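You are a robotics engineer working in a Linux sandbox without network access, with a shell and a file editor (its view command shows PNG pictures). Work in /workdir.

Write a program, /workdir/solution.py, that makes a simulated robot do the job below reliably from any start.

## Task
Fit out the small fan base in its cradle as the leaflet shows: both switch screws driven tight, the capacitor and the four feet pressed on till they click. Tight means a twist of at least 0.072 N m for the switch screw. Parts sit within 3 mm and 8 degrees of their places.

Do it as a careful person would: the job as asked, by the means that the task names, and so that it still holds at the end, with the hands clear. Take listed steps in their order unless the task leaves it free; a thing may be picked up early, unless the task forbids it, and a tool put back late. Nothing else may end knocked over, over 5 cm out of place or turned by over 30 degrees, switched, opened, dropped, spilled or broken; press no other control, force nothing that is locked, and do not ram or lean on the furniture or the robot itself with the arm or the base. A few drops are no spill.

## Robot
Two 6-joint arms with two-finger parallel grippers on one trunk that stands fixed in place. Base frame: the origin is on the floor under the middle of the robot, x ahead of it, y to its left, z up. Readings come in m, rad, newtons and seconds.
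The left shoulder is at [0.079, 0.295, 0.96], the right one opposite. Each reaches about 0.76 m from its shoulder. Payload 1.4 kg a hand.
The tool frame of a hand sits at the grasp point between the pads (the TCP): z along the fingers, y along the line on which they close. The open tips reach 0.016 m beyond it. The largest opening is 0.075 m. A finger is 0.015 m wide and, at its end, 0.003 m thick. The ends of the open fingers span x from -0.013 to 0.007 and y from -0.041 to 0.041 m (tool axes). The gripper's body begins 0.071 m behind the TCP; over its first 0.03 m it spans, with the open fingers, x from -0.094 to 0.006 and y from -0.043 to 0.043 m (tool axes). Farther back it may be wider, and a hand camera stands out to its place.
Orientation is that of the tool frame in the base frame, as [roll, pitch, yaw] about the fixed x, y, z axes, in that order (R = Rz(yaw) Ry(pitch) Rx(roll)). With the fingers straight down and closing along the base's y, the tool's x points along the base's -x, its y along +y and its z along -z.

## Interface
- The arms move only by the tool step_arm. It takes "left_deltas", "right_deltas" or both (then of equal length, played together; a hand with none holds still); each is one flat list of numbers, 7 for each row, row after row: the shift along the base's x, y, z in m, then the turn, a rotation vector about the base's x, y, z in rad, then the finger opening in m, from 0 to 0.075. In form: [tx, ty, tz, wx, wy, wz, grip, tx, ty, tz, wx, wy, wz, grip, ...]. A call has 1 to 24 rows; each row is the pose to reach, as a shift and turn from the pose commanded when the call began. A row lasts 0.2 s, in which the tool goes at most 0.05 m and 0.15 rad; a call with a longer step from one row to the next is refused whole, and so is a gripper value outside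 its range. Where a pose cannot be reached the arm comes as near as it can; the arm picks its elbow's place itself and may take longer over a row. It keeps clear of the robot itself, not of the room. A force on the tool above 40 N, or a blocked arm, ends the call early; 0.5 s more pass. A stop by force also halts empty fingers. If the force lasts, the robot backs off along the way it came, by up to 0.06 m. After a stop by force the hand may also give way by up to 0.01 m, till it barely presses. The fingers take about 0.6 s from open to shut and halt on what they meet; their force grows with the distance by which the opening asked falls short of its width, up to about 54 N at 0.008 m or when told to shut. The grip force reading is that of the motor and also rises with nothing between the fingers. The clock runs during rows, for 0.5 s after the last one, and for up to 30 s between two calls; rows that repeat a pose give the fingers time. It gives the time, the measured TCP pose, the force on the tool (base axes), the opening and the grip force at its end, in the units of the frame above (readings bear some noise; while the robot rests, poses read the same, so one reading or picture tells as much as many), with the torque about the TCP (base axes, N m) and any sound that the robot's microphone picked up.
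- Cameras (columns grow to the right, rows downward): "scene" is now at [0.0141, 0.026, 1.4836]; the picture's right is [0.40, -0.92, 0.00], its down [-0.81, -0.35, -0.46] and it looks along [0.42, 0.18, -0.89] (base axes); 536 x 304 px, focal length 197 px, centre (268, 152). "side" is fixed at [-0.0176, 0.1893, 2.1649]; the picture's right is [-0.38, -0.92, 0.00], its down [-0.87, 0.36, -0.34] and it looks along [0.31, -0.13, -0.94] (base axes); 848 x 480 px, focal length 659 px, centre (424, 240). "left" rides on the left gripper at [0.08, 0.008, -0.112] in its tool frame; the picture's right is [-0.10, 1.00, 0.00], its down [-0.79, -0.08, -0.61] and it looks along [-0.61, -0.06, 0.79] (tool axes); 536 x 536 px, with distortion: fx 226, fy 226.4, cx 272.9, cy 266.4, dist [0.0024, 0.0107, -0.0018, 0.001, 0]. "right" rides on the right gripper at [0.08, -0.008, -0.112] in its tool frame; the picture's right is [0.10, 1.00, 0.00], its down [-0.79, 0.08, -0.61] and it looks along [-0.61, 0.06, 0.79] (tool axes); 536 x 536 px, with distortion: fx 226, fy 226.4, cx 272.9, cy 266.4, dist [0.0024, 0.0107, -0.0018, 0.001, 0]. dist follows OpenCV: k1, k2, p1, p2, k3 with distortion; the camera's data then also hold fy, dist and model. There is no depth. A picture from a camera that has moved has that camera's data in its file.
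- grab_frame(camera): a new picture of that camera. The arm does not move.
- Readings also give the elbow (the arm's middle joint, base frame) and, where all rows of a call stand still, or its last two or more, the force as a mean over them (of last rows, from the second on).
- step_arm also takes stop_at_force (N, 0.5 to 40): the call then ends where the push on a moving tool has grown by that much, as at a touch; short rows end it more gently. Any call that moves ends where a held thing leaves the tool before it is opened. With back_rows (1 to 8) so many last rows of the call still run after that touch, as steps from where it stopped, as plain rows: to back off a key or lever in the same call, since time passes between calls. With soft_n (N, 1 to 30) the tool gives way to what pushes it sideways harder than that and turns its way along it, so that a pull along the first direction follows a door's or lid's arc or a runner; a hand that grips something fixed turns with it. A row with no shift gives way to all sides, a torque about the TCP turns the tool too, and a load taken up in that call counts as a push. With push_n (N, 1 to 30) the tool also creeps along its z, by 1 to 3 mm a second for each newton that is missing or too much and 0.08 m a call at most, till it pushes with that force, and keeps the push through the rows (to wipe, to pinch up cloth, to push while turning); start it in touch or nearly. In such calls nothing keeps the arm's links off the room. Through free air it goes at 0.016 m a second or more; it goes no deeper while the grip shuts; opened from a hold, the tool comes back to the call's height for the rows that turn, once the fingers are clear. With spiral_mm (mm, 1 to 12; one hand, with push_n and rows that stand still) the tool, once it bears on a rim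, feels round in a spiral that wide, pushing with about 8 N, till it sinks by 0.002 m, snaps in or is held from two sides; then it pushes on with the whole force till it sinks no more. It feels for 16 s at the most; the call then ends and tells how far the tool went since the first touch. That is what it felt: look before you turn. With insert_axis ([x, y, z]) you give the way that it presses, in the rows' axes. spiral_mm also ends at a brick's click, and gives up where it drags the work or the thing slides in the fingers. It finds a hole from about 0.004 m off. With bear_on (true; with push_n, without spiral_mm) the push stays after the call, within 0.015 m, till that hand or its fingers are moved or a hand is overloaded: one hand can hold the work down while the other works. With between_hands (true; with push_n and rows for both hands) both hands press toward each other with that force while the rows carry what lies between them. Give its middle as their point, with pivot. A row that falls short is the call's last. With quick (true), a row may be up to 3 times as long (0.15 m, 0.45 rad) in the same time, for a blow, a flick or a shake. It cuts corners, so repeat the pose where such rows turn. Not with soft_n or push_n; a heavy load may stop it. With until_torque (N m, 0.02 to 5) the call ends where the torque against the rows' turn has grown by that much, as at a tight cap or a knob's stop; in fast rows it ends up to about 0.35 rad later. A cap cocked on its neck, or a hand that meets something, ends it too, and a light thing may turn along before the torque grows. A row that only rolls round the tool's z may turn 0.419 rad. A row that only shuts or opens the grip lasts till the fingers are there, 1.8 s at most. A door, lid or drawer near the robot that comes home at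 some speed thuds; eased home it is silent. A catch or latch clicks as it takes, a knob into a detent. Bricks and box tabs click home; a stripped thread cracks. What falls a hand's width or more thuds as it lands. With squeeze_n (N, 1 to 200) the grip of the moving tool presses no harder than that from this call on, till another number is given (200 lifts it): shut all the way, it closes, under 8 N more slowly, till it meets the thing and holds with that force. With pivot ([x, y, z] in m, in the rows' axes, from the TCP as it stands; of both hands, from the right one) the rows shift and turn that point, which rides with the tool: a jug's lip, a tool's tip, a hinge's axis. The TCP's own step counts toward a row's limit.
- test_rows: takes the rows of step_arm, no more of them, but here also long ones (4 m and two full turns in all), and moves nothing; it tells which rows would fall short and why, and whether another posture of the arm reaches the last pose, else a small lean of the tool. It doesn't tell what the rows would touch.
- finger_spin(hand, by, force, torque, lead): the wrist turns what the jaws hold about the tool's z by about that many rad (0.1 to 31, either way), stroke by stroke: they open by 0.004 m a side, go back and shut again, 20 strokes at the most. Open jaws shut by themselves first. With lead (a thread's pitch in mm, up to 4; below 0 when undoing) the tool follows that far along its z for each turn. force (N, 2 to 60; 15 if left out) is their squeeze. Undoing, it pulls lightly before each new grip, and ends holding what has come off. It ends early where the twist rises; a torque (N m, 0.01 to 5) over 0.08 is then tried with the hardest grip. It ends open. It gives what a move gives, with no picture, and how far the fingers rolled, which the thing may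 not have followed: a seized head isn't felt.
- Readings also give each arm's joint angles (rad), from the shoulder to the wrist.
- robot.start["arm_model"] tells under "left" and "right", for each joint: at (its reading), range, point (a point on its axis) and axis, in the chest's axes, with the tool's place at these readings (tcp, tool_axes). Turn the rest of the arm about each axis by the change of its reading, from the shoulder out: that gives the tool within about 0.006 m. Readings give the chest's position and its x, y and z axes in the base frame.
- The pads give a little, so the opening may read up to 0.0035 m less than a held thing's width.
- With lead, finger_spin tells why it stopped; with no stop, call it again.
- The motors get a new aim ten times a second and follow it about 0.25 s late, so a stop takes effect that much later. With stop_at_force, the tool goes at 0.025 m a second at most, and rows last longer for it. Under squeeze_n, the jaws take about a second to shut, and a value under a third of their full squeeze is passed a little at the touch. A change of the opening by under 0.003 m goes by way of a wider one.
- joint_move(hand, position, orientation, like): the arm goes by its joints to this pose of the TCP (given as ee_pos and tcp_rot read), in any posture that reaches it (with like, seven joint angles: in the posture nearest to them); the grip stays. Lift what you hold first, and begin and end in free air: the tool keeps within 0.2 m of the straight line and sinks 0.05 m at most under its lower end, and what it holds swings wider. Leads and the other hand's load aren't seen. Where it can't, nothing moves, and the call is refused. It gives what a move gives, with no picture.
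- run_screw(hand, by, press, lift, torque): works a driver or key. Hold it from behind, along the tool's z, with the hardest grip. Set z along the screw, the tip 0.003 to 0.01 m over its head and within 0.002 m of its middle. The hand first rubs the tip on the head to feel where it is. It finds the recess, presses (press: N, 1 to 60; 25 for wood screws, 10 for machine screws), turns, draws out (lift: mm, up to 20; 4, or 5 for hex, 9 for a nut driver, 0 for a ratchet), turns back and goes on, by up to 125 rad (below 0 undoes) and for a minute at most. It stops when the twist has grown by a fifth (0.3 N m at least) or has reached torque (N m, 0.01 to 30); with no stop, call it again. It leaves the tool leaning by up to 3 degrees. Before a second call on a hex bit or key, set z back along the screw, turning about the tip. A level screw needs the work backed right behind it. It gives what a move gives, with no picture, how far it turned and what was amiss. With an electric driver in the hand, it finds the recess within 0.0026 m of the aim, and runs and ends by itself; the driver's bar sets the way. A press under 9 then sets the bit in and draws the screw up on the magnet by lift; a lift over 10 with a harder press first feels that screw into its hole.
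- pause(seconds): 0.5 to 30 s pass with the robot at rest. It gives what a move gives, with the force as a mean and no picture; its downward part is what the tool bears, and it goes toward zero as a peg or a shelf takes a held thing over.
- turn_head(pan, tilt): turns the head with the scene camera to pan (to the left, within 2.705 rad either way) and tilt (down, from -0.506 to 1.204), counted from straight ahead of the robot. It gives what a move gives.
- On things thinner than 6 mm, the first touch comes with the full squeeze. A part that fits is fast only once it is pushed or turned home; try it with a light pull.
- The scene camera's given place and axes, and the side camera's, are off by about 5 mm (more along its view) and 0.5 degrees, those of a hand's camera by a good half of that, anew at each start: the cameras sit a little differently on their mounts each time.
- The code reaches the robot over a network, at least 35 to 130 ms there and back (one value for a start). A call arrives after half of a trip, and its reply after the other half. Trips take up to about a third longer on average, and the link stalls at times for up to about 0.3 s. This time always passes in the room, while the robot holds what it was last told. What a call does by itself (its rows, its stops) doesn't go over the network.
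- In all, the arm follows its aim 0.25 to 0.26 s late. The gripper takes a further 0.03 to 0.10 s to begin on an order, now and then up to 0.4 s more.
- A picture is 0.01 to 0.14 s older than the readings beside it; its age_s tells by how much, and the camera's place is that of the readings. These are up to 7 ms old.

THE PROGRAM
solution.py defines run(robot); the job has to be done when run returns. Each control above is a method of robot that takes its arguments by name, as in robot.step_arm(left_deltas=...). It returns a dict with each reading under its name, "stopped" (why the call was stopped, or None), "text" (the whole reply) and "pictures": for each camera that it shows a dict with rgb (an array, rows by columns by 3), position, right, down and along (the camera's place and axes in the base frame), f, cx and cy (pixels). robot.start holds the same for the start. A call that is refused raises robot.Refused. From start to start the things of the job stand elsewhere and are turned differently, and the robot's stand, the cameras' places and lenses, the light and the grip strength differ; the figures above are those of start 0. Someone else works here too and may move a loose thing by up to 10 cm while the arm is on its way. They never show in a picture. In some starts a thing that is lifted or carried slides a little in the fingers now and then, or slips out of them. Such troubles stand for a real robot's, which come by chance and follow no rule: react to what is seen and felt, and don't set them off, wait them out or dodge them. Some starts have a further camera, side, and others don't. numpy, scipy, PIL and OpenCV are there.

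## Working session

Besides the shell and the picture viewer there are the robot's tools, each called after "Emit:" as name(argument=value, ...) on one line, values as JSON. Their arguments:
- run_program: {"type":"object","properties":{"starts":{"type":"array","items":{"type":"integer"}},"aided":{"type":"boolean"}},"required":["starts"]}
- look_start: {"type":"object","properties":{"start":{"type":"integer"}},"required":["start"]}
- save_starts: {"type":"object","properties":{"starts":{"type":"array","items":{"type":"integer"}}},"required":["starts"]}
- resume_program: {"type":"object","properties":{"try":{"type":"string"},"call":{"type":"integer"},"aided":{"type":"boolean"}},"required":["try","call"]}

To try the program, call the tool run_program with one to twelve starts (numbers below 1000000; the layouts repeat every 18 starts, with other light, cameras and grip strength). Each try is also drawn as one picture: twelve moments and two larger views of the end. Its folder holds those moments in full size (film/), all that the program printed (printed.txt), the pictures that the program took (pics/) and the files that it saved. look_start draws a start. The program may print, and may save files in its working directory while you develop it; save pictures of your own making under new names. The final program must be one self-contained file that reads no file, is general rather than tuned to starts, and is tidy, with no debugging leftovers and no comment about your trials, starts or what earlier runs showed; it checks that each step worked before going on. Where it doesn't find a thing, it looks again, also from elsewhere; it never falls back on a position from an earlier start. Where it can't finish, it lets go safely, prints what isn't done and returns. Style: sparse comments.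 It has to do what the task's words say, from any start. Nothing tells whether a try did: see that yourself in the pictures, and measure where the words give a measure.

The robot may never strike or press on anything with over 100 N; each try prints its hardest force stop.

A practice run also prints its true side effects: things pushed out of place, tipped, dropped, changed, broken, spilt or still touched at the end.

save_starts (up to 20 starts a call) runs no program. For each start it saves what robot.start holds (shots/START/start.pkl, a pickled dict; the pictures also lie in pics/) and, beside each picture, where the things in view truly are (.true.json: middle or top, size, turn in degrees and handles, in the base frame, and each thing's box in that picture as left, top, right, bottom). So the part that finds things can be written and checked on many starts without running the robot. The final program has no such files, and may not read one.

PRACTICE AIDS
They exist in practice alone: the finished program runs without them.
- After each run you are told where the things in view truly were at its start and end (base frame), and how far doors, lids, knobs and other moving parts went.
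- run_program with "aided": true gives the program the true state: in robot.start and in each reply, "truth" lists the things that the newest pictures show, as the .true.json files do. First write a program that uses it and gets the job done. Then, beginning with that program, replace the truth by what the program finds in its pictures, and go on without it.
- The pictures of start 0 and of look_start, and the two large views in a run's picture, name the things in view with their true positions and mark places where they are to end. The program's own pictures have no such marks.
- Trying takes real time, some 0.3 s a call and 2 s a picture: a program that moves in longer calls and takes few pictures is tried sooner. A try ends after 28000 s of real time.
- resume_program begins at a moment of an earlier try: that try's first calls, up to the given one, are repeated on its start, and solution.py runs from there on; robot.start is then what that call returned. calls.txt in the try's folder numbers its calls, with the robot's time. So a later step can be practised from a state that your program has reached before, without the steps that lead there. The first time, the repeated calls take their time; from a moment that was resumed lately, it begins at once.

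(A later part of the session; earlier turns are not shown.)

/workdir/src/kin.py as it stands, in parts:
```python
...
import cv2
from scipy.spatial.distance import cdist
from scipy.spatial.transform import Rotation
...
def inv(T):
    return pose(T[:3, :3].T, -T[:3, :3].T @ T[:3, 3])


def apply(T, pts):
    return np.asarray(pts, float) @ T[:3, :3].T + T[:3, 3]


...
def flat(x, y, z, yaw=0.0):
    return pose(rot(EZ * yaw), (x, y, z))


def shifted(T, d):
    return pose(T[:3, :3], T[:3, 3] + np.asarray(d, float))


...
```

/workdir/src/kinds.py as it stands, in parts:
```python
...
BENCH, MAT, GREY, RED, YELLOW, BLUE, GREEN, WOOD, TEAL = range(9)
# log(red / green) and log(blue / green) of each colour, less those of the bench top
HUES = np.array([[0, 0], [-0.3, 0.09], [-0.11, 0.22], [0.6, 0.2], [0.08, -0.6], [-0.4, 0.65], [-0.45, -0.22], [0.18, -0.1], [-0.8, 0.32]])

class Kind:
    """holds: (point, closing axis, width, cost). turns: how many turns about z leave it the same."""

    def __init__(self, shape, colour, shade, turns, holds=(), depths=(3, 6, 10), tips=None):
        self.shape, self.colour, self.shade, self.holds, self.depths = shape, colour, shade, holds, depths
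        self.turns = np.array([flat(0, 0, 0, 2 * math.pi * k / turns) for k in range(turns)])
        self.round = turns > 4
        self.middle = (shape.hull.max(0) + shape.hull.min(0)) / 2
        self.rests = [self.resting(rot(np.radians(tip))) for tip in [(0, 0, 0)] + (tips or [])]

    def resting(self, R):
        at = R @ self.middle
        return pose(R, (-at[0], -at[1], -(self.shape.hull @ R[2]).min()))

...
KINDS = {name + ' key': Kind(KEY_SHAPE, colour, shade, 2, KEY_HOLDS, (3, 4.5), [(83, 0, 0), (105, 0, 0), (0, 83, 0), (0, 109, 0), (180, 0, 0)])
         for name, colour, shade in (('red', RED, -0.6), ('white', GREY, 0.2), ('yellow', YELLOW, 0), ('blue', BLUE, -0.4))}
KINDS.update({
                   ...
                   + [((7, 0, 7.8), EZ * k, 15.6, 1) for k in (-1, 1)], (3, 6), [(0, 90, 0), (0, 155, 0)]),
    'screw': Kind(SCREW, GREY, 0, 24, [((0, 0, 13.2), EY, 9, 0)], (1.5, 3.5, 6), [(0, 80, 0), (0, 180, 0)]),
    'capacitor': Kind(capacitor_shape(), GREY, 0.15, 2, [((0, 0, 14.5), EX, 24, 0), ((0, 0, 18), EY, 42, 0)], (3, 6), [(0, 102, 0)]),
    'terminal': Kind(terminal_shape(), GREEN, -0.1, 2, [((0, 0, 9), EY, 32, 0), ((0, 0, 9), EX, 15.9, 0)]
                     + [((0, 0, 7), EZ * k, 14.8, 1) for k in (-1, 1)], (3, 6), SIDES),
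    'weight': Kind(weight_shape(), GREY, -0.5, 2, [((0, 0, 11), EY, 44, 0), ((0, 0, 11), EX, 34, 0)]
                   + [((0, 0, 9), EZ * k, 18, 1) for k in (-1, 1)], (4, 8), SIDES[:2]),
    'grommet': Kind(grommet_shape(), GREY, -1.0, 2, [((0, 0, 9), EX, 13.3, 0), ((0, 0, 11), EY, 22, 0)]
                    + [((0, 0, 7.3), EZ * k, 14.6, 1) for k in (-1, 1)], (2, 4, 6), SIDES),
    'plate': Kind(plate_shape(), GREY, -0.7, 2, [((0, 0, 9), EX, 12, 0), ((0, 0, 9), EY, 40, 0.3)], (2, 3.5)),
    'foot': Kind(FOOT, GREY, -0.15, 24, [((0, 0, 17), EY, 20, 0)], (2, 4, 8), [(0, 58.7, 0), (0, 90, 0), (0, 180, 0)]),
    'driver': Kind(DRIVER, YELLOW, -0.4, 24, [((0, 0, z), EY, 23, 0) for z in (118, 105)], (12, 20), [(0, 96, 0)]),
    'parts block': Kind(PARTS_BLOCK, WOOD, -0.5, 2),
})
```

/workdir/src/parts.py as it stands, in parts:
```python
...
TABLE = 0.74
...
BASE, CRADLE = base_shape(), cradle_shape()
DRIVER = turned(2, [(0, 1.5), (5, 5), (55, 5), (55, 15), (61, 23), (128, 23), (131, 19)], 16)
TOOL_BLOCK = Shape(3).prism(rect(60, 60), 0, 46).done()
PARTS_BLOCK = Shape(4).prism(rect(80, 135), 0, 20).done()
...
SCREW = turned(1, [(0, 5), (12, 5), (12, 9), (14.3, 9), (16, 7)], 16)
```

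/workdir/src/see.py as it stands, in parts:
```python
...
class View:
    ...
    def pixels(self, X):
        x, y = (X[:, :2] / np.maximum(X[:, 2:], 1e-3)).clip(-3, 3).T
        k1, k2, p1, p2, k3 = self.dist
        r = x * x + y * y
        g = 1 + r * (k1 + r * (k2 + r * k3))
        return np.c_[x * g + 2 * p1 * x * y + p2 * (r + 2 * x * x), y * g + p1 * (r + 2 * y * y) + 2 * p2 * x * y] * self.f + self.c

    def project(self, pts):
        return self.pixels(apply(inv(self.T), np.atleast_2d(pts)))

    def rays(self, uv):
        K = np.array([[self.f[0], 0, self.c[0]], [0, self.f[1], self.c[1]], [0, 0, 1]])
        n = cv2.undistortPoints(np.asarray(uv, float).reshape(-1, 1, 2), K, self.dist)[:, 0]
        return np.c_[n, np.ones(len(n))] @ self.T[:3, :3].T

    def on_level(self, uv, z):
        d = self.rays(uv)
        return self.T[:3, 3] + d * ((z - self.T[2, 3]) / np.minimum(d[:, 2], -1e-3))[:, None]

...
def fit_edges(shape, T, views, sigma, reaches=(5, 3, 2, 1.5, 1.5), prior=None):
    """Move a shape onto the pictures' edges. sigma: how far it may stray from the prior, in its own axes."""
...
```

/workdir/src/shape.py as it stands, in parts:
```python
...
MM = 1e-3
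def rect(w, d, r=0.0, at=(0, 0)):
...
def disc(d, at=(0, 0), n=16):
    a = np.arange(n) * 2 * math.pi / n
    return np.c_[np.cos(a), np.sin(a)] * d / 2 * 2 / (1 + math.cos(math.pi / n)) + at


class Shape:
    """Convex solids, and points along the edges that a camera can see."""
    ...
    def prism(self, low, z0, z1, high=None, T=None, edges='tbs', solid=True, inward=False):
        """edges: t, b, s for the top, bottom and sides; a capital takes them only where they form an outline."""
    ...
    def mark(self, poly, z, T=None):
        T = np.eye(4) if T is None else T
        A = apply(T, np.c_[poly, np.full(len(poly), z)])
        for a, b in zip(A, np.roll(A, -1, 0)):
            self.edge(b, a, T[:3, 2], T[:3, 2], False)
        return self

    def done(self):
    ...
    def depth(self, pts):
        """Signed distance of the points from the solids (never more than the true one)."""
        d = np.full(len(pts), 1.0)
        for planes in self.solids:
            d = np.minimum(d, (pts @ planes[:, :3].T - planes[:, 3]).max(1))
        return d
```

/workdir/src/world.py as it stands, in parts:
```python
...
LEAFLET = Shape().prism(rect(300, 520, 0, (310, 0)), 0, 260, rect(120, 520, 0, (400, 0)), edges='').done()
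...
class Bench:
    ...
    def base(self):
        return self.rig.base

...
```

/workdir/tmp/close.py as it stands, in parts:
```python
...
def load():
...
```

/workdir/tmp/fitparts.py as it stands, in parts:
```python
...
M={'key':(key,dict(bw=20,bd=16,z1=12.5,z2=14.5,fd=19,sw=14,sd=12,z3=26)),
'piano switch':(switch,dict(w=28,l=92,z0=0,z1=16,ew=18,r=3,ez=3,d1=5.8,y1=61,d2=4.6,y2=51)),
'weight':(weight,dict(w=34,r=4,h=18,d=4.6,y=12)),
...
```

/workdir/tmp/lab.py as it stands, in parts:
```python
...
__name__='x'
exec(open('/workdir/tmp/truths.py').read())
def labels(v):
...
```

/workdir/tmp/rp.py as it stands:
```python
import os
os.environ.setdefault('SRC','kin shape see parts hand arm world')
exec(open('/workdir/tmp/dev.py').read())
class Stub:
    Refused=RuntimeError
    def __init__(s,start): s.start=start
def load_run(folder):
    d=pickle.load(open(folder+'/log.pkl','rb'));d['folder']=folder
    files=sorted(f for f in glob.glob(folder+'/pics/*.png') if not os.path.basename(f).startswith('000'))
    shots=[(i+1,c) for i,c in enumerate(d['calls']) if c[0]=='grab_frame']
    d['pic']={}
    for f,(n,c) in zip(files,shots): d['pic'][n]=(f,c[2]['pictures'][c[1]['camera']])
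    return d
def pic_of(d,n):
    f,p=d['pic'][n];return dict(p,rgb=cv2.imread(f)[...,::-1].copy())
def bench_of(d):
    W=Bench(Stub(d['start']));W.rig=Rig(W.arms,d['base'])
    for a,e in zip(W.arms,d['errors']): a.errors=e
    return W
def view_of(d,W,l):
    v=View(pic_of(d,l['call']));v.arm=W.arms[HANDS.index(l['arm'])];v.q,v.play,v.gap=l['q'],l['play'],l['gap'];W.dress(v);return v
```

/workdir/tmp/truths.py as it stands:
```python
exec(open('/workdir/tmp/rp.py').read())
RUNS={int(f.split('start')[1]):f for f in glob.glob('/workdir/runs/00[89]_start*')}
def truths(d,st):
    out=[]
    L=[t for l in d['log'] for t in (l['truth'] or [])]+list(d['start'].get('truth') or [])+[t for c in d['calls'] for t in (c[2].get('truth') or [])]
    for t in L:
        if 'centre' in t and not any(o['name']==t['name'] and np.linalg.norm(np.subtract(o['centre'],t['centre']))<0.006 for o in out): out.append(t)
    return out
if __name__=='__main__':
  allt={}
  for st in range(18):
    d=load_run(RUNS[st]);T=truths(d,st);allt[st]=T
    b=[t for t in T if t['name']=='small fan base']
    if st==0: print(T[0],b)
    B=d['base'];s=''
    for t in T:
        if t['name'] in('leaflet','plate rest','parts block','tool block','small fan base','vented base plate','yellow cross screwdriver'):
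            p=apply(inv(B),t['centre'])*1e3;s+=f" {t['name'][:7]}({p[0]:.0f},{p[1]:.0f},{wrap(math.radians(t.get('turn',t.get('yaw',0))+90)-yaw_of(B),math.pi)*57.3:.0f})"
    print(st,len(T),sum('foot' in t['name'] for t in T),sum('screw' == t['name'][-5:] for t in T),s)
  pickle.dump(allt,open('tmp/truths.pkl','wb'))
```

View /workdir/tmp/a.png

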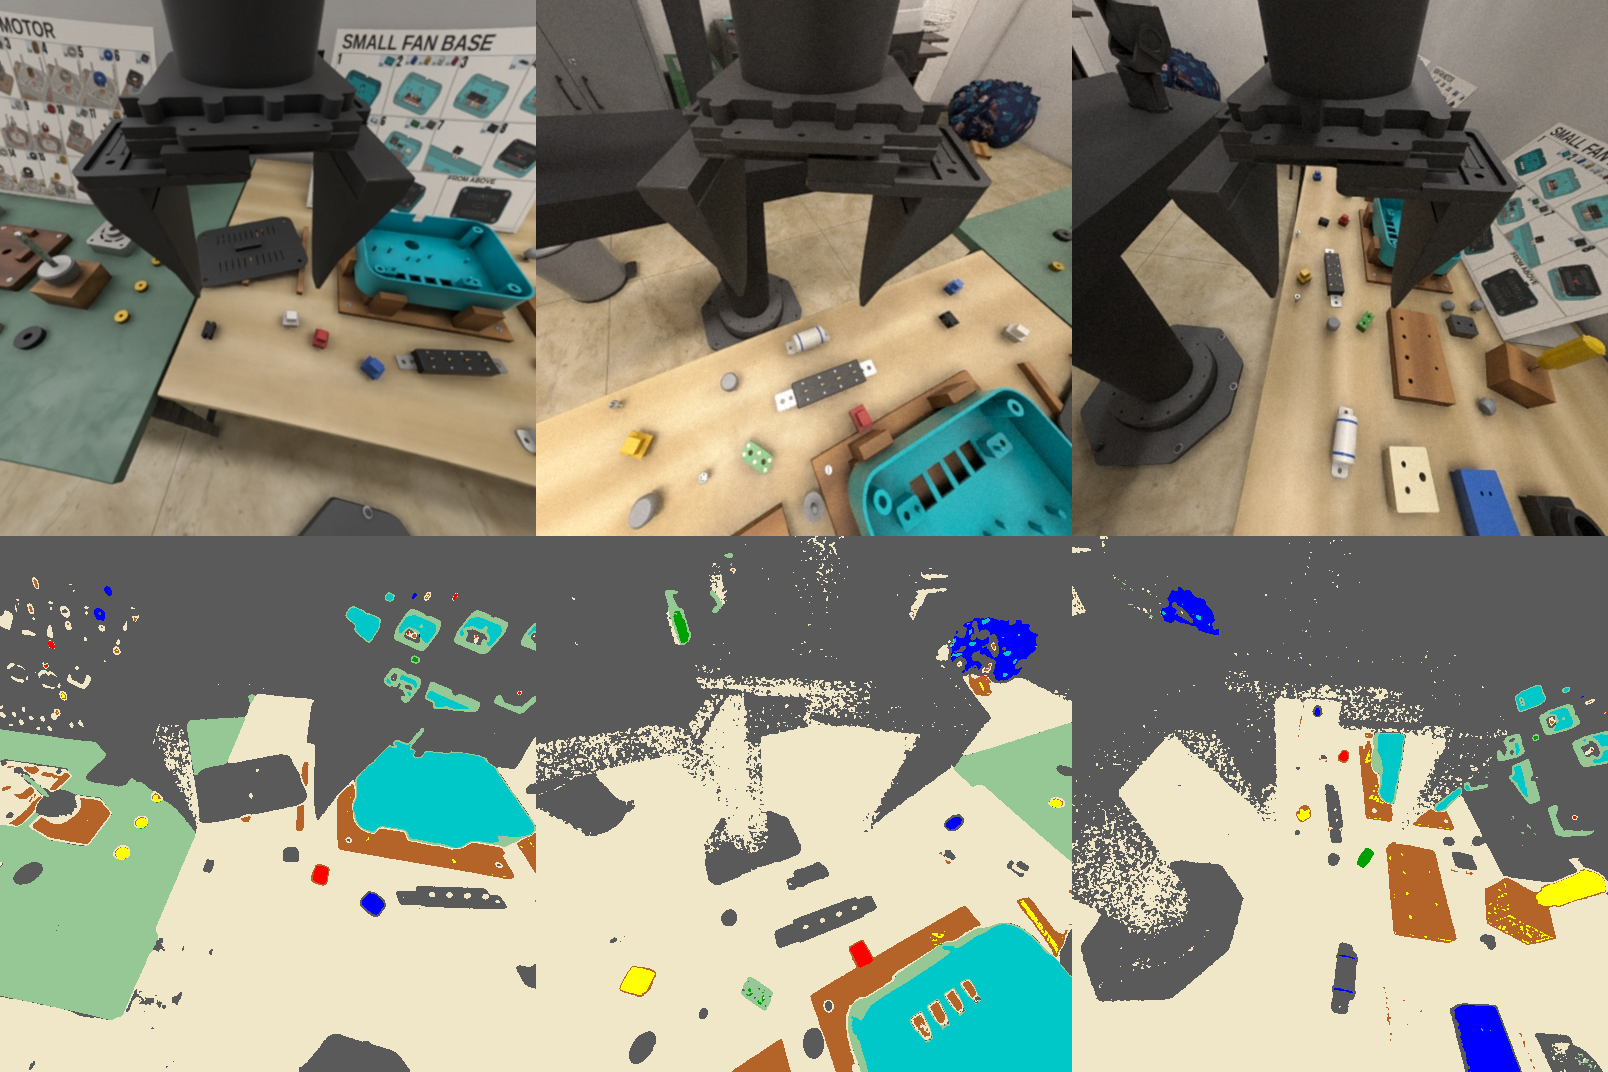

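```bash
cd /workdir && python - <<'E'
s=open('src/kinds.py').read()
s=s.replace("[-0.11, 0.22], [0.6, 0.2]","[-0.085, 0.17], [0.6, 0.2]")
s=s.replace("""def __init__(self, shape, colour, shade, turns, holds=(), depths=(3, 6, 10), tips=None):""","""def __init__(self, shape, colour, shade, turns, holds=(), depths=(), tips=()):""")
s=s.replace("for tip in [(0, 0, 0)] + (tips or [])]","for tip in ((0, 0, 0), *tips)]\n        self.blob, self.give = shape.hull[ConvexHull(shape.hull).vertices], np.array([1.0, 0.015])")
s=s.replace("""    'parts block': Kind(PARTS_BLOCK, WOOD, -0.5, 2),
})""","""    'parts block': Kind(PARTS_BLOCK, WOOD, -0.5, 2),
    'tool block': Kind(TOOL_BLOCK, WOOD, -0.6, 4),
})
KINDS['driver'].blob, KINDS['driver'].give = DRIVER.hull[DRIVER.hull[:, 2] > 0.054], np.array([1.0, 0.04])
KINDS['driver'].rests[0][2, 3] = 0.0055
KINDS['plate'].rests[0][2, 3], KINDS['plate'].give = 0.010, np.array([4.0, 0.08])
NUMBER = {'screw': 2, 'foot': 4}""")
s=s.replace("        self.turns = np.array","        self.turns = np.array")
open('src/kinds.py','w').write(s)
s=open('src/kin.py').read()
s=s.replace("from scipy.spatial.distance import cdist","from scipy import ndimage\nfrom scipy.spatial import ConvexHull\nfrom scipy.spatial.distance import cdist")
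open('src/kin.py','w').write(s)
s=open('src/parts.py').read()
s=s.replace("TOOL_BLOCK = Shape(3).prism(rect(60, 60), 0, 46).done()","TOOL_BLOCK = Shape(2).prism(rect(60, 60), 0, 46).mark(disc(7, n=10), 46).done()")
open('src/parts.py','w').write(s)
E
cat > src/find.py <<'E'


# ---------------------------------------------------------------- finding the parts

COMPASS = np.array([[math.cos(a), math.sin(a)] for a in np.arange(16) * math.pi / 8])
FAMILY = {GREY: (GREY, BENCH), RED: (RED,), YELLOW: (YELLOW,), BLUE: (BLUE,), GREEN: (GREEN, MAT), WOOD: (WOOD,)}


def paint(view, mask, shape, T, value=1):
    M = inv(view.T) @ T
    for corners in shape.corners:
        X = apply(M, corners)
        if (X[:, 2] > 0.005).sum() > 2:
            uv = view.pixels(X[X[:, 2] > 0.005])
            cv2.fillConvexPoly(mask, cv2.convexHull(np.round(uv * 8).astype(np.int32)), value, shift=3)
    return mask


def grown(mask, by):
    return cv2.dilate(mask.astype(np.uint8), cv2.getStructuringElement(cv2.MORPH_ELLIPSE, (2 * by + 1,) * 2)) > 0


def sort_colours(view):
    """Gives the view a colour name for each pixel, its shade against the bench, and a mask of what stands out."""
    L = np.log(view.img + 6)
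    hue = np.stack([L[..., 0] - L[..., 1], L[..., 2] - L[..., 1]], -1)
    bright, arm = hue[::4, ::4][L[::4, ::4, 1] > 4.5], view.arm
    tint = arm.tint
    for within in (0.1, 0.07, 0.05, 0.05):
        near = bright[np.linalg.norm(bright - tint, axis=1) < within]
        tint = np.median(near, 0) if len(near) > 1200 else tint
    arm.tint = arm.tint + (tint - arm.tint) * 0.5
    view.colour = cdist((hue - tint).reshape(-1, 2), HUES, 'sqeuclidean').argmin(1).reshape(hue.shape[:2])
    light, plain = L[::4, ::4, 1], (view.colour[::4, ::4] == BENCH) & (L[::4, ::4, 1] > 4.2)
    weight = plain
    for _ in range(2):
        share = cv2.GaussianBlur(weight.astype(np.float32), (0, 0), 7)
        level = (cv2.GaussianBlur(light * weight, (0, 0), 7) + 5e-3) / (share + 1e-3)
        weight = plain & (abs(light - level) < 0.2)
    view.shade = L[..., 1] - cv2.resize(level, L.shape[1::-1])
    view.odd = (view.colour != BENCH) | (view.shade < -0.6) | (view.shade > 0.22)


class Blob:
    def __init__(self, view, pixels, unsure):
        reach = pixels @ COMPASS.T
        ends = pixels[reach.argmax(0)]
        self.reach, self.middle = reach.max(0) + 0.4, pixels.mean(0)
        self.sure = ~unsure[ends[:, 1], ends[:, 0]]
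        self.shade = np.median(view.shade[pixels[:, 1], pixels[:, 0]])


def blobs(view, colour, hidden):
    mask = view.odd & np.isin(view.colour, FAMILY[colour]) & ~hidden
    others = view.odd & ~mask & ~hidden & (cv2.erode(view.odd.astype(np.uint8), np.ones((5, 5))) > 0)
    strong = np.isin(view.colour, (RED, YELLOW, BLUE, TEAL, GREEN, WOOD)) & others
    strong = cv2.morphologyEx(strong.astype(np.uint8), cv2.MORPH_OPEN, np.ones((4, 4)))
    if colour == GREY:
        mask &= ~grown(strong & (view.colour != WOOD), 2)
    unsure = grown(hidden, 2) | (grown(strong, 3) if colour == GREY else False) | (grown(others, 2) if colour == WOOD else False)
    unsure[:3], unsure[-3:], unsure[:, :3], unsure[:, -3:] = True, True, True, True
    solid = cv2.morphologyEx(mask.astype(np.uint8), cv2.MORPH_CLOSE, np.ones((3, 3)))
    if colour != GREY:
        solid = cv2.morphologyEx(solid, cv2.MORPH_OPEN, np.ones((3, 3)))
    count, names, stats, _ = cv2.connectedComponentsWithStats(solid)
    for k in np.nonzero(stats[1:, 4] > 14)[0] + 1:
        x, y, w, h = stats[k, :4]
        yield Blob(view, np.argwhere(names[y:y + h, x:x + w] == k)[:, ::-1] + (x, y), unsure)


def guesses(view, blob, kind, floor):
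    """Ways the part could lie to cover the blob, as (misfit, rest, pose), the best first."""
    out = []
    if blob.sure.sum() < 9:
        return out
    for index, rest in enumerate(kind.rests):
        upright = abs(rest[2, 2]) > 0.99
        yaws = np.arange(0, 2 * math.pi / (len(kind.turns) if upright else 1) - 1e-6, math.pi / 12)
        turned_ = np.array([flat(0, 0, floor, a) @ rest for a in yaws])
        pts = kind.blob @ turned_[:, :3, :3].transpose(0, 2, 1) + turned_[:, None, :3, 3]
        level = (pts[0, :, 2].max() + pts[0, :, 2].min()) / 2
        middle, weight = np.tile(blob.middle, (len(yaws), 1)), blob.sure + 0.02
        solver = np.linalg.pinv(COMPASS * weight[:, None]) * weight
        for turn in range(3):
            at = view.on_level(middle, level) * (1, 1, 0)
            uv = view.project((pts + at[:, None]).reshape(-1, 3)).reshape(len(yaws), -1, 2)
            reach = (uv @ COMPASS.T).max(1)
            step = (blob.reach - reach) @ solver.T
            left = blob.reach - reach - step @ COMPASS.T
            size = (reach[:, :8] + reach[:, 8:]).mean(1)
            misfit = np.sqrt(np.mean(np.where(blob.sure, left, np.maximum(left, 0)) ** 2, 1) * 16 / blob.sure.sum()) / (size + 10)
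            middle = middle + step
            if misfit.min() > 0.2:
                break
        at = view.on_level(middle, level) * (1, 1, 0)
        dips = np.nonzero((misfit <= np.roll(misfit, 1)) & (misfit <= np.roll(misfit, -1)) & (misfit < 0.085))[0]
        out += [(misfit[k], index, shifted(turned_[k], at[k])) for k in dips]
    return sorted(out, key=lambda g: g[0] + 0.012 * (g[1] > 0))


def lying(kind, T, slack=0.004, spin=0.2):
    """The stiffness of a pose on the bench, for fit_edges."""
    R = np.kron(np.eye(2), T[:3, :3])
    height, lean = kind.give
    stiff = R.T @ np.diag(1 / np.square([slack, slack, height * MM, lean, lean, spin])) @ R
    stiff[5, 5] += 1e6 * kind.round
    return stiff


class Sighting:
    def __init__(self, name, rest, T, score, view):
        self.name, self.rest, self.T, self.score, self.view = name, rest, T, score, view
        self.at = apply(T, KINDS[name].middle)
        self.weight = 1 / np.linalg.norm(self.at - view.T[:3, 3]) ** 2


def sightings(view, names, hidden, where, floor=TABLE):
    """The parts of these names that the picture may show at places which pass the test where."""
    out = []
    for colour in {KINDS[name].colour for name in names}:
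        for blob in blobs(view, colour, hidden):
            if view.rays(blob.middle)[0, 2] > -0.15 or not where(view.on_level(blob.middle, floor + 0.012 + 0.07 * (colour == YELLOW) * 0)[0]):
                continue
            options = [(misfit + 0.012 * (rest > 0), name, rest, T) for name in names
                       if KINDS[name].colour == colour and abs(blob.shade - KINDS[name].shade) < 0.6
                       for misfit, rest, T in guesses(view, blob, KINDS[name], floor)[:3]]
            options.sort(key=lambda o: o[0])
            for misfit, name, rest, T in options[:4]:
                if misfit < options[0][0] + 0.03:
                    kind = KINDS[name]
                    reaches = (8, 6, 4, 3, 2, 1.5) if kind.shape.ball[3] > 0.04 else (3, 2, 1.5, 1.5)
                    fit = fit_edges(kind.shape, T, [view], lying(kind, T), reaches)
                    score = fit.share - 7 * misfit - max(0, abs(blob.shade - kind.shade) - 0.25) - 0.015 * (~blob.sure).sum()
                    out.append(Sighting(name, rest, fit.T, score, view))
                    out[-1].dbg = (fit.share, misfit, blob.shade, blob.sure.sum())
    return out
E
cat > tmp/tfind.py <<'E'
import os;os.environ['SRC']='kin shape see parts hand kinds arm world find'
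__name__='x'
exec(open('/workdir/tmp/truths.py').read())
TR=pickle.load(open('tmp/truths.pkl','rb'))
SHORT={'ballast weight':'weight','cord grommet':'grommet','piano switch':'switch','push-in foot':'foot','run capacitor':'capacitor','switch screw':'screw','terminal block':'terminal','vented base plate':'plate','yellow cross screwdriver':'driver'}
def short(n): return SHORT.get(n,n.replace('piano ',''))
def true_base(st):
    t=[t for t in TR[st] if t['name']=='small fan base'][0];return flat(t['centre'][0],t['centre'][1],TABLE,math.radians(t['yaw']+90))
def survey(st):
    d=load_run(RUNS[st]);W=bench_of(d);S=[]
    for a in W.arms: a.tint=np.array([0.12,-0.23])
    for i,l in enumerate(d['log']):
        v=view_of(d,W,l);sort_colours(v);v.i=i
        hid=np.zeros(v.odd.shape,np.uint8);paint(v,hid,*v.hiders[0][:2]);hid=grown(hid,5).astype(np.uint8)
        paint(v,hid,BASE,W.base);paint(v,hid,CRADLE,W.base);v.hiders.append((BASE,W.base,0));v.hiders.append((CRADLE,W.base,0))
        lf=paint(v,hid*0,LEAFLET,W.base)
        hid=grown(hid,1)|(grown(lf,2)&(v.colour!=YELLOW)&(v.colour!=WOOD)&(v.colour!=BENCH))
        def where(p):
            x,y,_=apply(inv(W.base),p);return -0.33<x<0.3 and -0.55<y<0.42 and np.linalg.norm(p-v.T[:3,3])<0.5
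        S+=sightings(v,list(KINDS),hid,where)
    return d,W,S
if sys.argv[1:]:
  out={}
  for st in map(int,sys.argv[1:]):
    t=time.time();d,W,S=survey(st);M=W.base@inv(true_base(st));print(st,len(S),round(time.time()-t))
    for s in S:
        D=[(np.linalg.norm((apply(M,t['centre'])-s.at)[:2]),t) for t in TR[st]];e,th=min(D,key=lambda x:x[0])
        out.setdefault(st,[]).append(dict(name=s.name,rest=s.rest,T=s.T,score=s.score,at=s.at,w=s.weight,dbg=s.dbg,i=s.view.i,e=e,true=short(th['name']),tilt=th.get('tilt',0),local=apply(inv(W.base),s.at),off=s.at-apply(M,th['centre'])))
    pickle.dump(out[st],open(f'tmp/find{st}.pkl','wb'))
E
(python tmp/tfind.py 0 1 2 3 4 5 6 7 8 & python tmp/tfind.py 9 10 11 12 13 14 15 16 17; wait)
cat > tmp/sfind.py <<'E'
import pickle,numpy as np
A=[dict(s,st=st) for st in range(18) for s in pickle.load(open(f'/workdir/tmp/find{st}.pkl','rb'))]
for n in sorted({s['name'] for s in A}):
    L=[s for s in A if s['name']==n];ok=lambda s:s['true']==n and s['e']<0.015
    g=[s for s in L if ok(s) and (s['rest']>0)==(s['tilt']>20)];r=[s for s in L if ok(s) and (s['rest']>0)!=(s['tilt']>20)];b=[s for s in L if not ok(s)]
    P=lambda L,k=lambda s:s['score'],q=(10,50,90,100):np.percentile([k(s) for s in L],q).round(2) if L else ''
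    print(n.ljust(12),len(g),P(g),'rest',len(r),P(r,q=(50,90,100)),'bad',len(b),P(b,q=(50,90,100)),'share',P(g,lambda s:s['dbg'][0],(50,)),'mis',P(g,lambda s:s['dbg'][1]*10,(50,90)),'shade',P(g,lambda s:s['dbg'][2],(10,50,90)),'e',P(g,lambda s:s['e']*1e3,(50,90)))
E
python tmp/sfind.py
```

```text
0 298 6
1 267 5
2 268 5
3 294 5
4 306 6
5 332 6
6 332 6
7 335 6
8 260 5
9 268 5
10 294 6
11 264 5
12 287 5
13 261 5
14 362 6
15 319 5
16 323 5
17 356 6
blue key     168 [-0.06  0.16  0.54  0.73] rest 90 [-0.04  0.21  0.35] bad 0  share [0.71] mis [0.49 0.65] shade [-0.89 -0.73 -0.51] e [1.48 3.24]
capacitor    85 [0.4  0.64 0.79 0.85] rest 45 [0.08 0.23 0.43] bad 237 [-0.39 -0.16  0.19] share [0.78] mis [0.15 0.32] shade [0.04 0.1  0.19] e [1.34 3.33]
driver       15 [0.38 0.45 0.54 0.61] rest 1 [-0.73 -0.73 -0.73] bad 24 [-0.01  0.45  0.63] share [0.59] mis [0.19 0.24] shade [-0.34 -0.31 -0.2 ] e [4.89 6.33]
foot         335 [0.37 0.64 0.77 0.93] rest 622 [0.4  0.54 0.69] bad 191 [-0.32  0.28  0.56] share [0.8] mis [0.21 0.38] shade [-0.39 -0.19 -0.07] e [1.21 3.35]
grommet      106 [0.07 0.61 0.74 0.87] rest 173 [0.45 0.62 0.79] bad 199 [-0.13  0.03  0.18] share [0.8] mis [0.24 0.53] shade [-1.25 -1.07 -1.01] e [1.79 4.46]
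parts block  93 [0.61 0.82 0.89 0.93] rest 0  bad 33 [0.77 0.89 0.93] share [0.95] mis [0.09 0.23] shade [-0.4  -0.33 -0.21] e [1.21 3.29]
plate        20 [-0.17  0.43  0.72  0.86] rest 0  bad 11 [-0.44  0.04  0.31] share [0.7] mis [0.23 0.62] shade [-0.89 -0.71 -0.61] e [ 5.01 10.35]
red key      137 [-0.16  0.2   0.49  0.7 ] rest 88 [-0.09  0.15  0.3 ] bad 9 [-0.04  0.25  0.38] share [0.7] mis [0.51 0.66] shade [-1.16 -1.01 -0.59] e [1.43 3.37]
screw        178 [-0.01  0.45  0.65  0.79] rest 199 [0.25 0.48 0.65] bad 338 [-0.33 -0.08  0.25] share [0.7] mis [0.35 0.7 ] shade [-0.36 -0.15  0.05] e [1.41 3.13]
switch       134 [0.45 0.65 0.78 0.87] rest 249 [0.06 0.27 0.45] bad 147 [-0.19  0.1   0.44] share [0.9] mis [0.34 0.47] shade [-0.95 -0.68 -0.54] e [1.05 2.25]
terminal     97 [0.46 0.69 0.83 0.95] rest 194 [0.47 0.71 0.86] bad 6 [-0.2   0.21  0.23] share [0.87] mis [0.24 0.34] shade [-0.37 -0.21 -0.06] e [1.24 2.77]
tool block   3 [0.63 0.65 0.78 0.81] rest 0  bad 46 [0.72 0.82 0.87] share [0.88] mis [0.2  0.24] shade [-0.66 -0.58 -0.48] e [1.11 1.34]
weight       134 [0.03 0.8  0.9  0.95] rest 65 [0.15 0.44 0.54] bad 164 [-0.14  0.16  0.5 ] share [0.97] mis [0.19 0.39] shade [-0.71 -0.63 -0.41] e [1.32 3.45]
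white key    193 [0.15 0.42 0.71 0.91] rest 141 [0.14 0.38 0.48] bad 198 [-0.2   0.13  0.52] share [0.75] mis [0.26 0.38] shade [-0.29 -0.05  0.09] e [1.85 4.27]
yellow key   156 [0.06 0.34 0.65 0.83] rest 99 [0.09 0.28 0.43] bad 3 [0.1  0.13 0.14] share [0.76] mis [0.36 0.62] shade [-0.51 -0.26 -0.07] e [1.79 3.54]
```

```bash
cd /workdir && python - <<'E'
s=open('src/find.py').read()
s=s.replace("""            size = (reach""","""            left -= np.clip(np.average(left, 1, weight), -0.5, 0.5 if kind.colour == GREY else 1.2)[:, None]
            size = (reach""")
s=s.replace("floor + 0.012 + 0.07 * (colour == YELLOW) * 0)","floor + 0.012)")
s=s.replace("if KINDS[name].colour == colour and abs(blob.shade - KINDS[name].shade) < 0.6","if KINDS[name].colour == colour and KINDS[name].off_shade(blob.shade) < 0.35")
s=s.replace("max(0, abs(blob.shade - kind.shade) - 0.25)","kind.off_shade(blob.shade)")
s+='''

def agree(seen, wanted):
    """Sort sightings into things, the best attested first. wanted: how many there are of each name."""
    wanted, found = dict(wanted), []
    seen = [s for s in seen if s.score > 0.2]
    while True:
        best = (0.0, None)
        for seed in seen:
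            if wanted.get(seed.name, 0) > 0:
                near, votes = 0.006 + 0.1 * KINDS[seed.name].shape.ball[3], {}
                for s in seen:
                    if (s.name, s.rest) == (seed.name, seed.rest) and np.linalg.norm(s.at - seed.at) < near:
                        votes[s.view] = max(votes.get(s.view, 0), (s.score - 0.2) ** 2 * s.weight * (0.75 if s.rest else 1))
                merit = sum(votes.values()) + (seed.score - 0.2) ** 2 * seed.weight
                best = (merit, seed) if merit > best[0] else best
        merit, seed = best
        if seed is None:
            return found
        seed.merit = merit
        found.append(seed)
        wanted[seed.name] -= 1
        back, shape = inv(seed.T), KINDS[seed.name].shape
        seen = [s for s in seen if shape.depth(apply(back, [s.at]))[0] > 0.006 or {s.name, seed.name} == {'driver', 'tool block'}]
'''
open('src/find.py','w').write(s)
s=open('src/kinds.py').read()
s=s.replace('''    def resting(self, R):''','''    def off_shade(self, shade):
        return max(0, abs(shade - self.shade) - 0.22) if self.colour == GREY else 0

    def resting(self, R):''')
s=s.replace("('red', RED, -0.6), ('white', GREY, 0.2), ('yellow', YELLOW, 0), ('blue', BLUE, -0.4)","('red', RED, 0), ('white', GREY, 0), ('yellow', YELLOW, 0), ('blue', BLUE, 0)")
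s=s.replace("Kind(SCREW, GREY, 0,","Kind(SCREW, GREY, -0.15,").replace("GREY, 0.15, 2","GREY, 0.1, 2").replace("GREY, -0.5, 2","GREY, -0.6, 2").replace("GREY, -1.0, 2","GREY, -1.1, 2").replace("GREY, -0.15, 24, [((0, 0, 17)","GREY, -0.2, 24, [((0, 0, 17)")
s=s.replace("GREEN, -0.1,","GREEN, 0,").replace("YELLOW, -0.4,","YELLOW, 0,").replace("WOOD, -0.5,","WOOD, 0,").replace("WOOD, -0.6,","WOOD, 0,")
open('src/kinds.py','w').write(s)
s=open('tmp/tfind.py').read()
a=s.index("    for s in S:")
s=s[:a]+'''    F=agree(S,{n:NUMBER.get(n,1) for n in KINDS});txt=f'{st}:'
    for s in F:
        e,th=min([(np.linalg.norm((apply(M,t['centre'])-s.at)[:2]),t) for t in TR[st] if short(t['name'])==s.name]+[(9,{})],key=lambda x:x[0])
        bad=0.006<e<9 or (s.rest>0)!=(th.get('tilt',0)>20) 
        if bad or s.merit<6 or s.rest: txt+=f" [{s.name} r{s.rest} m{s.merit:.1f} s{s.score:.2f} e{e*1e3:.0f} t{th.get('tilt')} {(apply(inv(W.base),s.at)[:2]*1e3).round()}]"
    print(txt,'missing',[n for n in KINDS if sum(s.name==n for s in F)<NUMBER.get(n,1)],flush=True)
    pickle.dump(([(s.name,s.rest,s.T) for s in F],W.base),open(f'tmp/found{st}.pkl','wb'))
'''
s=s.replace(";print(st,len(S),round(time.time()-t))","")
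open('tmp/tfind.py','w').write(s)
E
(python tmp/tfind.py 0 1 2 3 4 5 6 7 8 & python tmp/tfind.py 9 10 11 12 13 14 15 16 17; wait) | sort -n
```

```text
0: [tool block r0 m4.3 s0.62 e9000 tNone [ 103. -301.]] [screw r0 m3.2 s0.61 e0 t0 [ 130. -111.]] [screw r0 m1.5 s0.45 e1 t0 [  76. -137.]] [driver r0 m0.8 s0.39 e5 t1 [ 107. -297.]] missing ['plate']
1: [red key r0 m4.3 s0.58 e1 t0 [-152.  211.]] [yellow key r0 m4.2 s0.65 e1 t0 [  7. 132.]] [grommet r0 m3.6 s0.65 e2 t0 [ 95. 127.]] [screw r0 m3.6 s0.60 e1 t0 [-207. -301.]] [driver r0 m2.6 s0.45 e5 t1 [  63. -278.]] missing ['plate']
2: [screw r0 m4.4 s0.56 e3 t0 [-220. -194.]] [tool block r0 m1.1 s0.53 e9000 tNone [  84. -299.]] [grommet r0 m0.9 s0.45 e2 t0 [-52. 137.]] missing ['plate', 'driver']
3: [blue key r0 m5.7 s0.61 e2 t0 [-196.    8.]] [tool block r0 m5.0 s0.69 e9000 tNone [ 162. -281.]] [red key r0 m3.1 s0.54 e1 t0 [-218.  111.]] [screw r0 m2.7 s0.66 e2 t0 [-189. -329.]] [driver r0 m0.4 s0.35 e9000 tNone [ 166. -277.]] [plate r0 m0.1 s0.31 e19 t4 [-27. 290.]] [foot r2 m0.0 s0.25 e2 t0 [101. -63.]] missing []
4: [screw r0 m5.5 s0.62 e1 t0 [-127. -365.]] [driver r0 m4.1 s0.59 e9000 tNone [  82. -279.]] [foot r0 m4.1 s0.61 e2 t0 [  81. -132.]] [screw r0 m3.6 s0.59 e1 t0 [-201. -277.]] [red key r0 m2.4 s0.53 e1 t0 [132. 112.]] [plate r0 m0.9 s0.51 e6 t0 [ 33. 221.]] missing []
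5: [capacitor r0 m5.1 s0.64 e1 t0 [-145. -239.]] [grommet r0 m4.4 s0.52 e3 t0 [-41. 135.]] [tool block r0 m4.1 s0.63 e9000 tNone [ 116. -313.]] [red key r0 m1.7 s0.46 e1 t0 [-109.  213.]] [driver r0 m1.5 s0.46 e6 t1 [ 121. -310.]] missing ['plate']
6: [capacitor r0 m5.7 s0.62 e1 t0 [-184. -237.]] [foot r0 m2.6 s0.59 e0 t0 [  41. -161.]] [driver r0 m2.3 s0.53 e4 t1 [ 124. -306.]] missing ['plate']
7: [capacitor r0 m5.4 s0.64 e1 t0 [-143. -360.]] [foot r0 m5.0 s0.66 e1 t0 [ 123. -150.]] [blue key r0 m4.3 s0.62 e2 t0 [-208.  238.]] [foot r0 m4.0 s0.61 e8 t58 [  61. -153.]] [plate r0 m2.6 s0.70 e1 t0 [ 19. 256.]] [foot r2 m2.6 s0.61 e10 t90 [  78. -314.]] [driver r0 m1.4 s0.47 e18 t1 [ 144. -266.]] missing []
8: [tool block r0 m5.2 s0.78 e9000 tNone [ 135. -305.]] [foot r0 m4.6 s0.67 e0 t0 [  31. -159.]] [foot r0 m3.6 s0.64 e2 t0 [-162.   44.]] [blue key r0 m2.6 s0.65 e5 t0 [-183.  253.]] [screw r0 m1.4 s0.58 e0 t0 [-221.    5.]] [driver r0 m1.4 s0.46 e5 t1 [ 139. -301.]] [screw r2 m0.2 s0.32 e3 t78 [-160. -288.]] missing ['plate']
9: [foot r0 m6.9 s0.72 e7 t0 [-177. -363.]] [foot r0 m5.4 s0.72 e2 t0 [  34. -295.]] [screw r0 m4.7 s0.70 e3 t0 [-150. -181.]] [tool block r0 m2.8 s0.77 e9000 tNone [ 115. -293.]] [yellow key r0 m2.7 s0.62 e2 t0 [-104.  -42.]] missing ['plate', 'driver']
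10: [tool block r0 m5.6 s0.85 e9000 tNone [ 101. -299.]] [grommet r0 m4.1 s0.75 e3 t0 [-157.  154.]] [screw r0 m3.7 s0.63 e1 t0 [-126. -221.]] [foot r0 m3.3 s0.61 e1 t0 [ -44. -333.]] [white key r0 m3.3 s0.65 e100 t0 [-197.  202.]] [driver r0 m3.0 s0.64 e5 t1 [ 104. -296.]] [screw r0 m2.6 s0.58 e2 t0 [-226. -301.]] [foot r0 m1.3 s0.50 e1 t180 [ -61. -131.]] [red key r0 m1.1 s0.48 e19 t0 [-118.  -37.]] missing ['blue key', 'plate']
11: [yellow key r0 m5.9 s0.60 e1 t0 [-173.  237.]] [foot r0 m5.8 s0.67 e1 t0 [121. -12.]] [screw r0 m5.5 s0.65 e5 t0 [-138. -342.]] [screw r0 m5.2 s0.64 e0 t0 [-224.  -33.]] [red key r0 m4.8 s0.67 e0 t0 [126.  91.]] [white key r0 m3.9 s0.56 e1 t0 [-185.  286.]] [driver r0 m1.3 s0.45 e6 t1 [ 135. -300.]] missing ['plate']
12: [blue key r0 m4.2 s0.68 e1 t0 [110.  73.]] [driver r0 m3.4 s0.46 e5 t1 [  79. -228.]] [screw r0 m2.7 s0.62 e2 t0 [-238. -147.]] missing ['plate']
13: [red key r0 m5.4 s0.63 e2 t0 [-148.  302.]] [screw r0 m4.4 s0.75 e0 t0 [107. -47.]] [screw r0 m2.7 s0.49 e3 t0 [ -80. -342.]] [plate r0 m0.8 s0.49 e7 t0 [-12. 251.]] [driver r0 m0.1 s0.26 e9 t1 [ 164. -272.]] missing []
14: [screw r0 m4.2 s0.55 e1 t0 [-226. -133.]] [driver r0 m3.8 s0.67 e5 t1 [ 147. -304.]] [foot r0 m1.7 s0.47 e1 t0 [ -53. -136.]] missing ['foot']
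15: [tool block r0 m5.3 s0.68 e9000 tNone [  77. -319.]] [blue key r0 m4.4 s0.53 e2 t0 [-183.  228.]] [driver r0 m2.9 s0.56 e3 t1 [  79. -314.]] [screw r0 m2.3 s0.50 e1 t0 [-221. -186.]] [plate r0 m1.4 s0.54 e4 t0 [ 20. 241.]] missing []
16: [blue key r0 m6.0 s0.62 e1 t0 [-185.  203.]] [screw r0 m5.8 s0.74 e2 t0 [137. -53.]] [foot r0 m5.4 s0.69 e2 t0 [  56. -136.]] [driver r0 m3.4 s0.58 e5 t1 [  70. -320.]] [plate r0 m1.3 s0.50 e1 t5 [ 17. 310.]] missing []
17: [grommet r0 m5.5 s0.77 e3 t0 [-146.  130.]] [tool block r0 m5.0 s0.74 e9000 tNone [  97. -318.]] [red key r0 m4.3 s0.58 e2 t0 [-149.  322.]] [screw r0 m3.2 s0.60 e1 t0 [-130.  127.]] [driver r0 m3.2 s0.58 e7 t1 [ 101. -315.]] [plate r0 m1.5 s0.59 e3 t0 [ 36. 234.]] [screw r1 m0.6 s0.42 e1 t78 [ -89. -128.]] missing []
```

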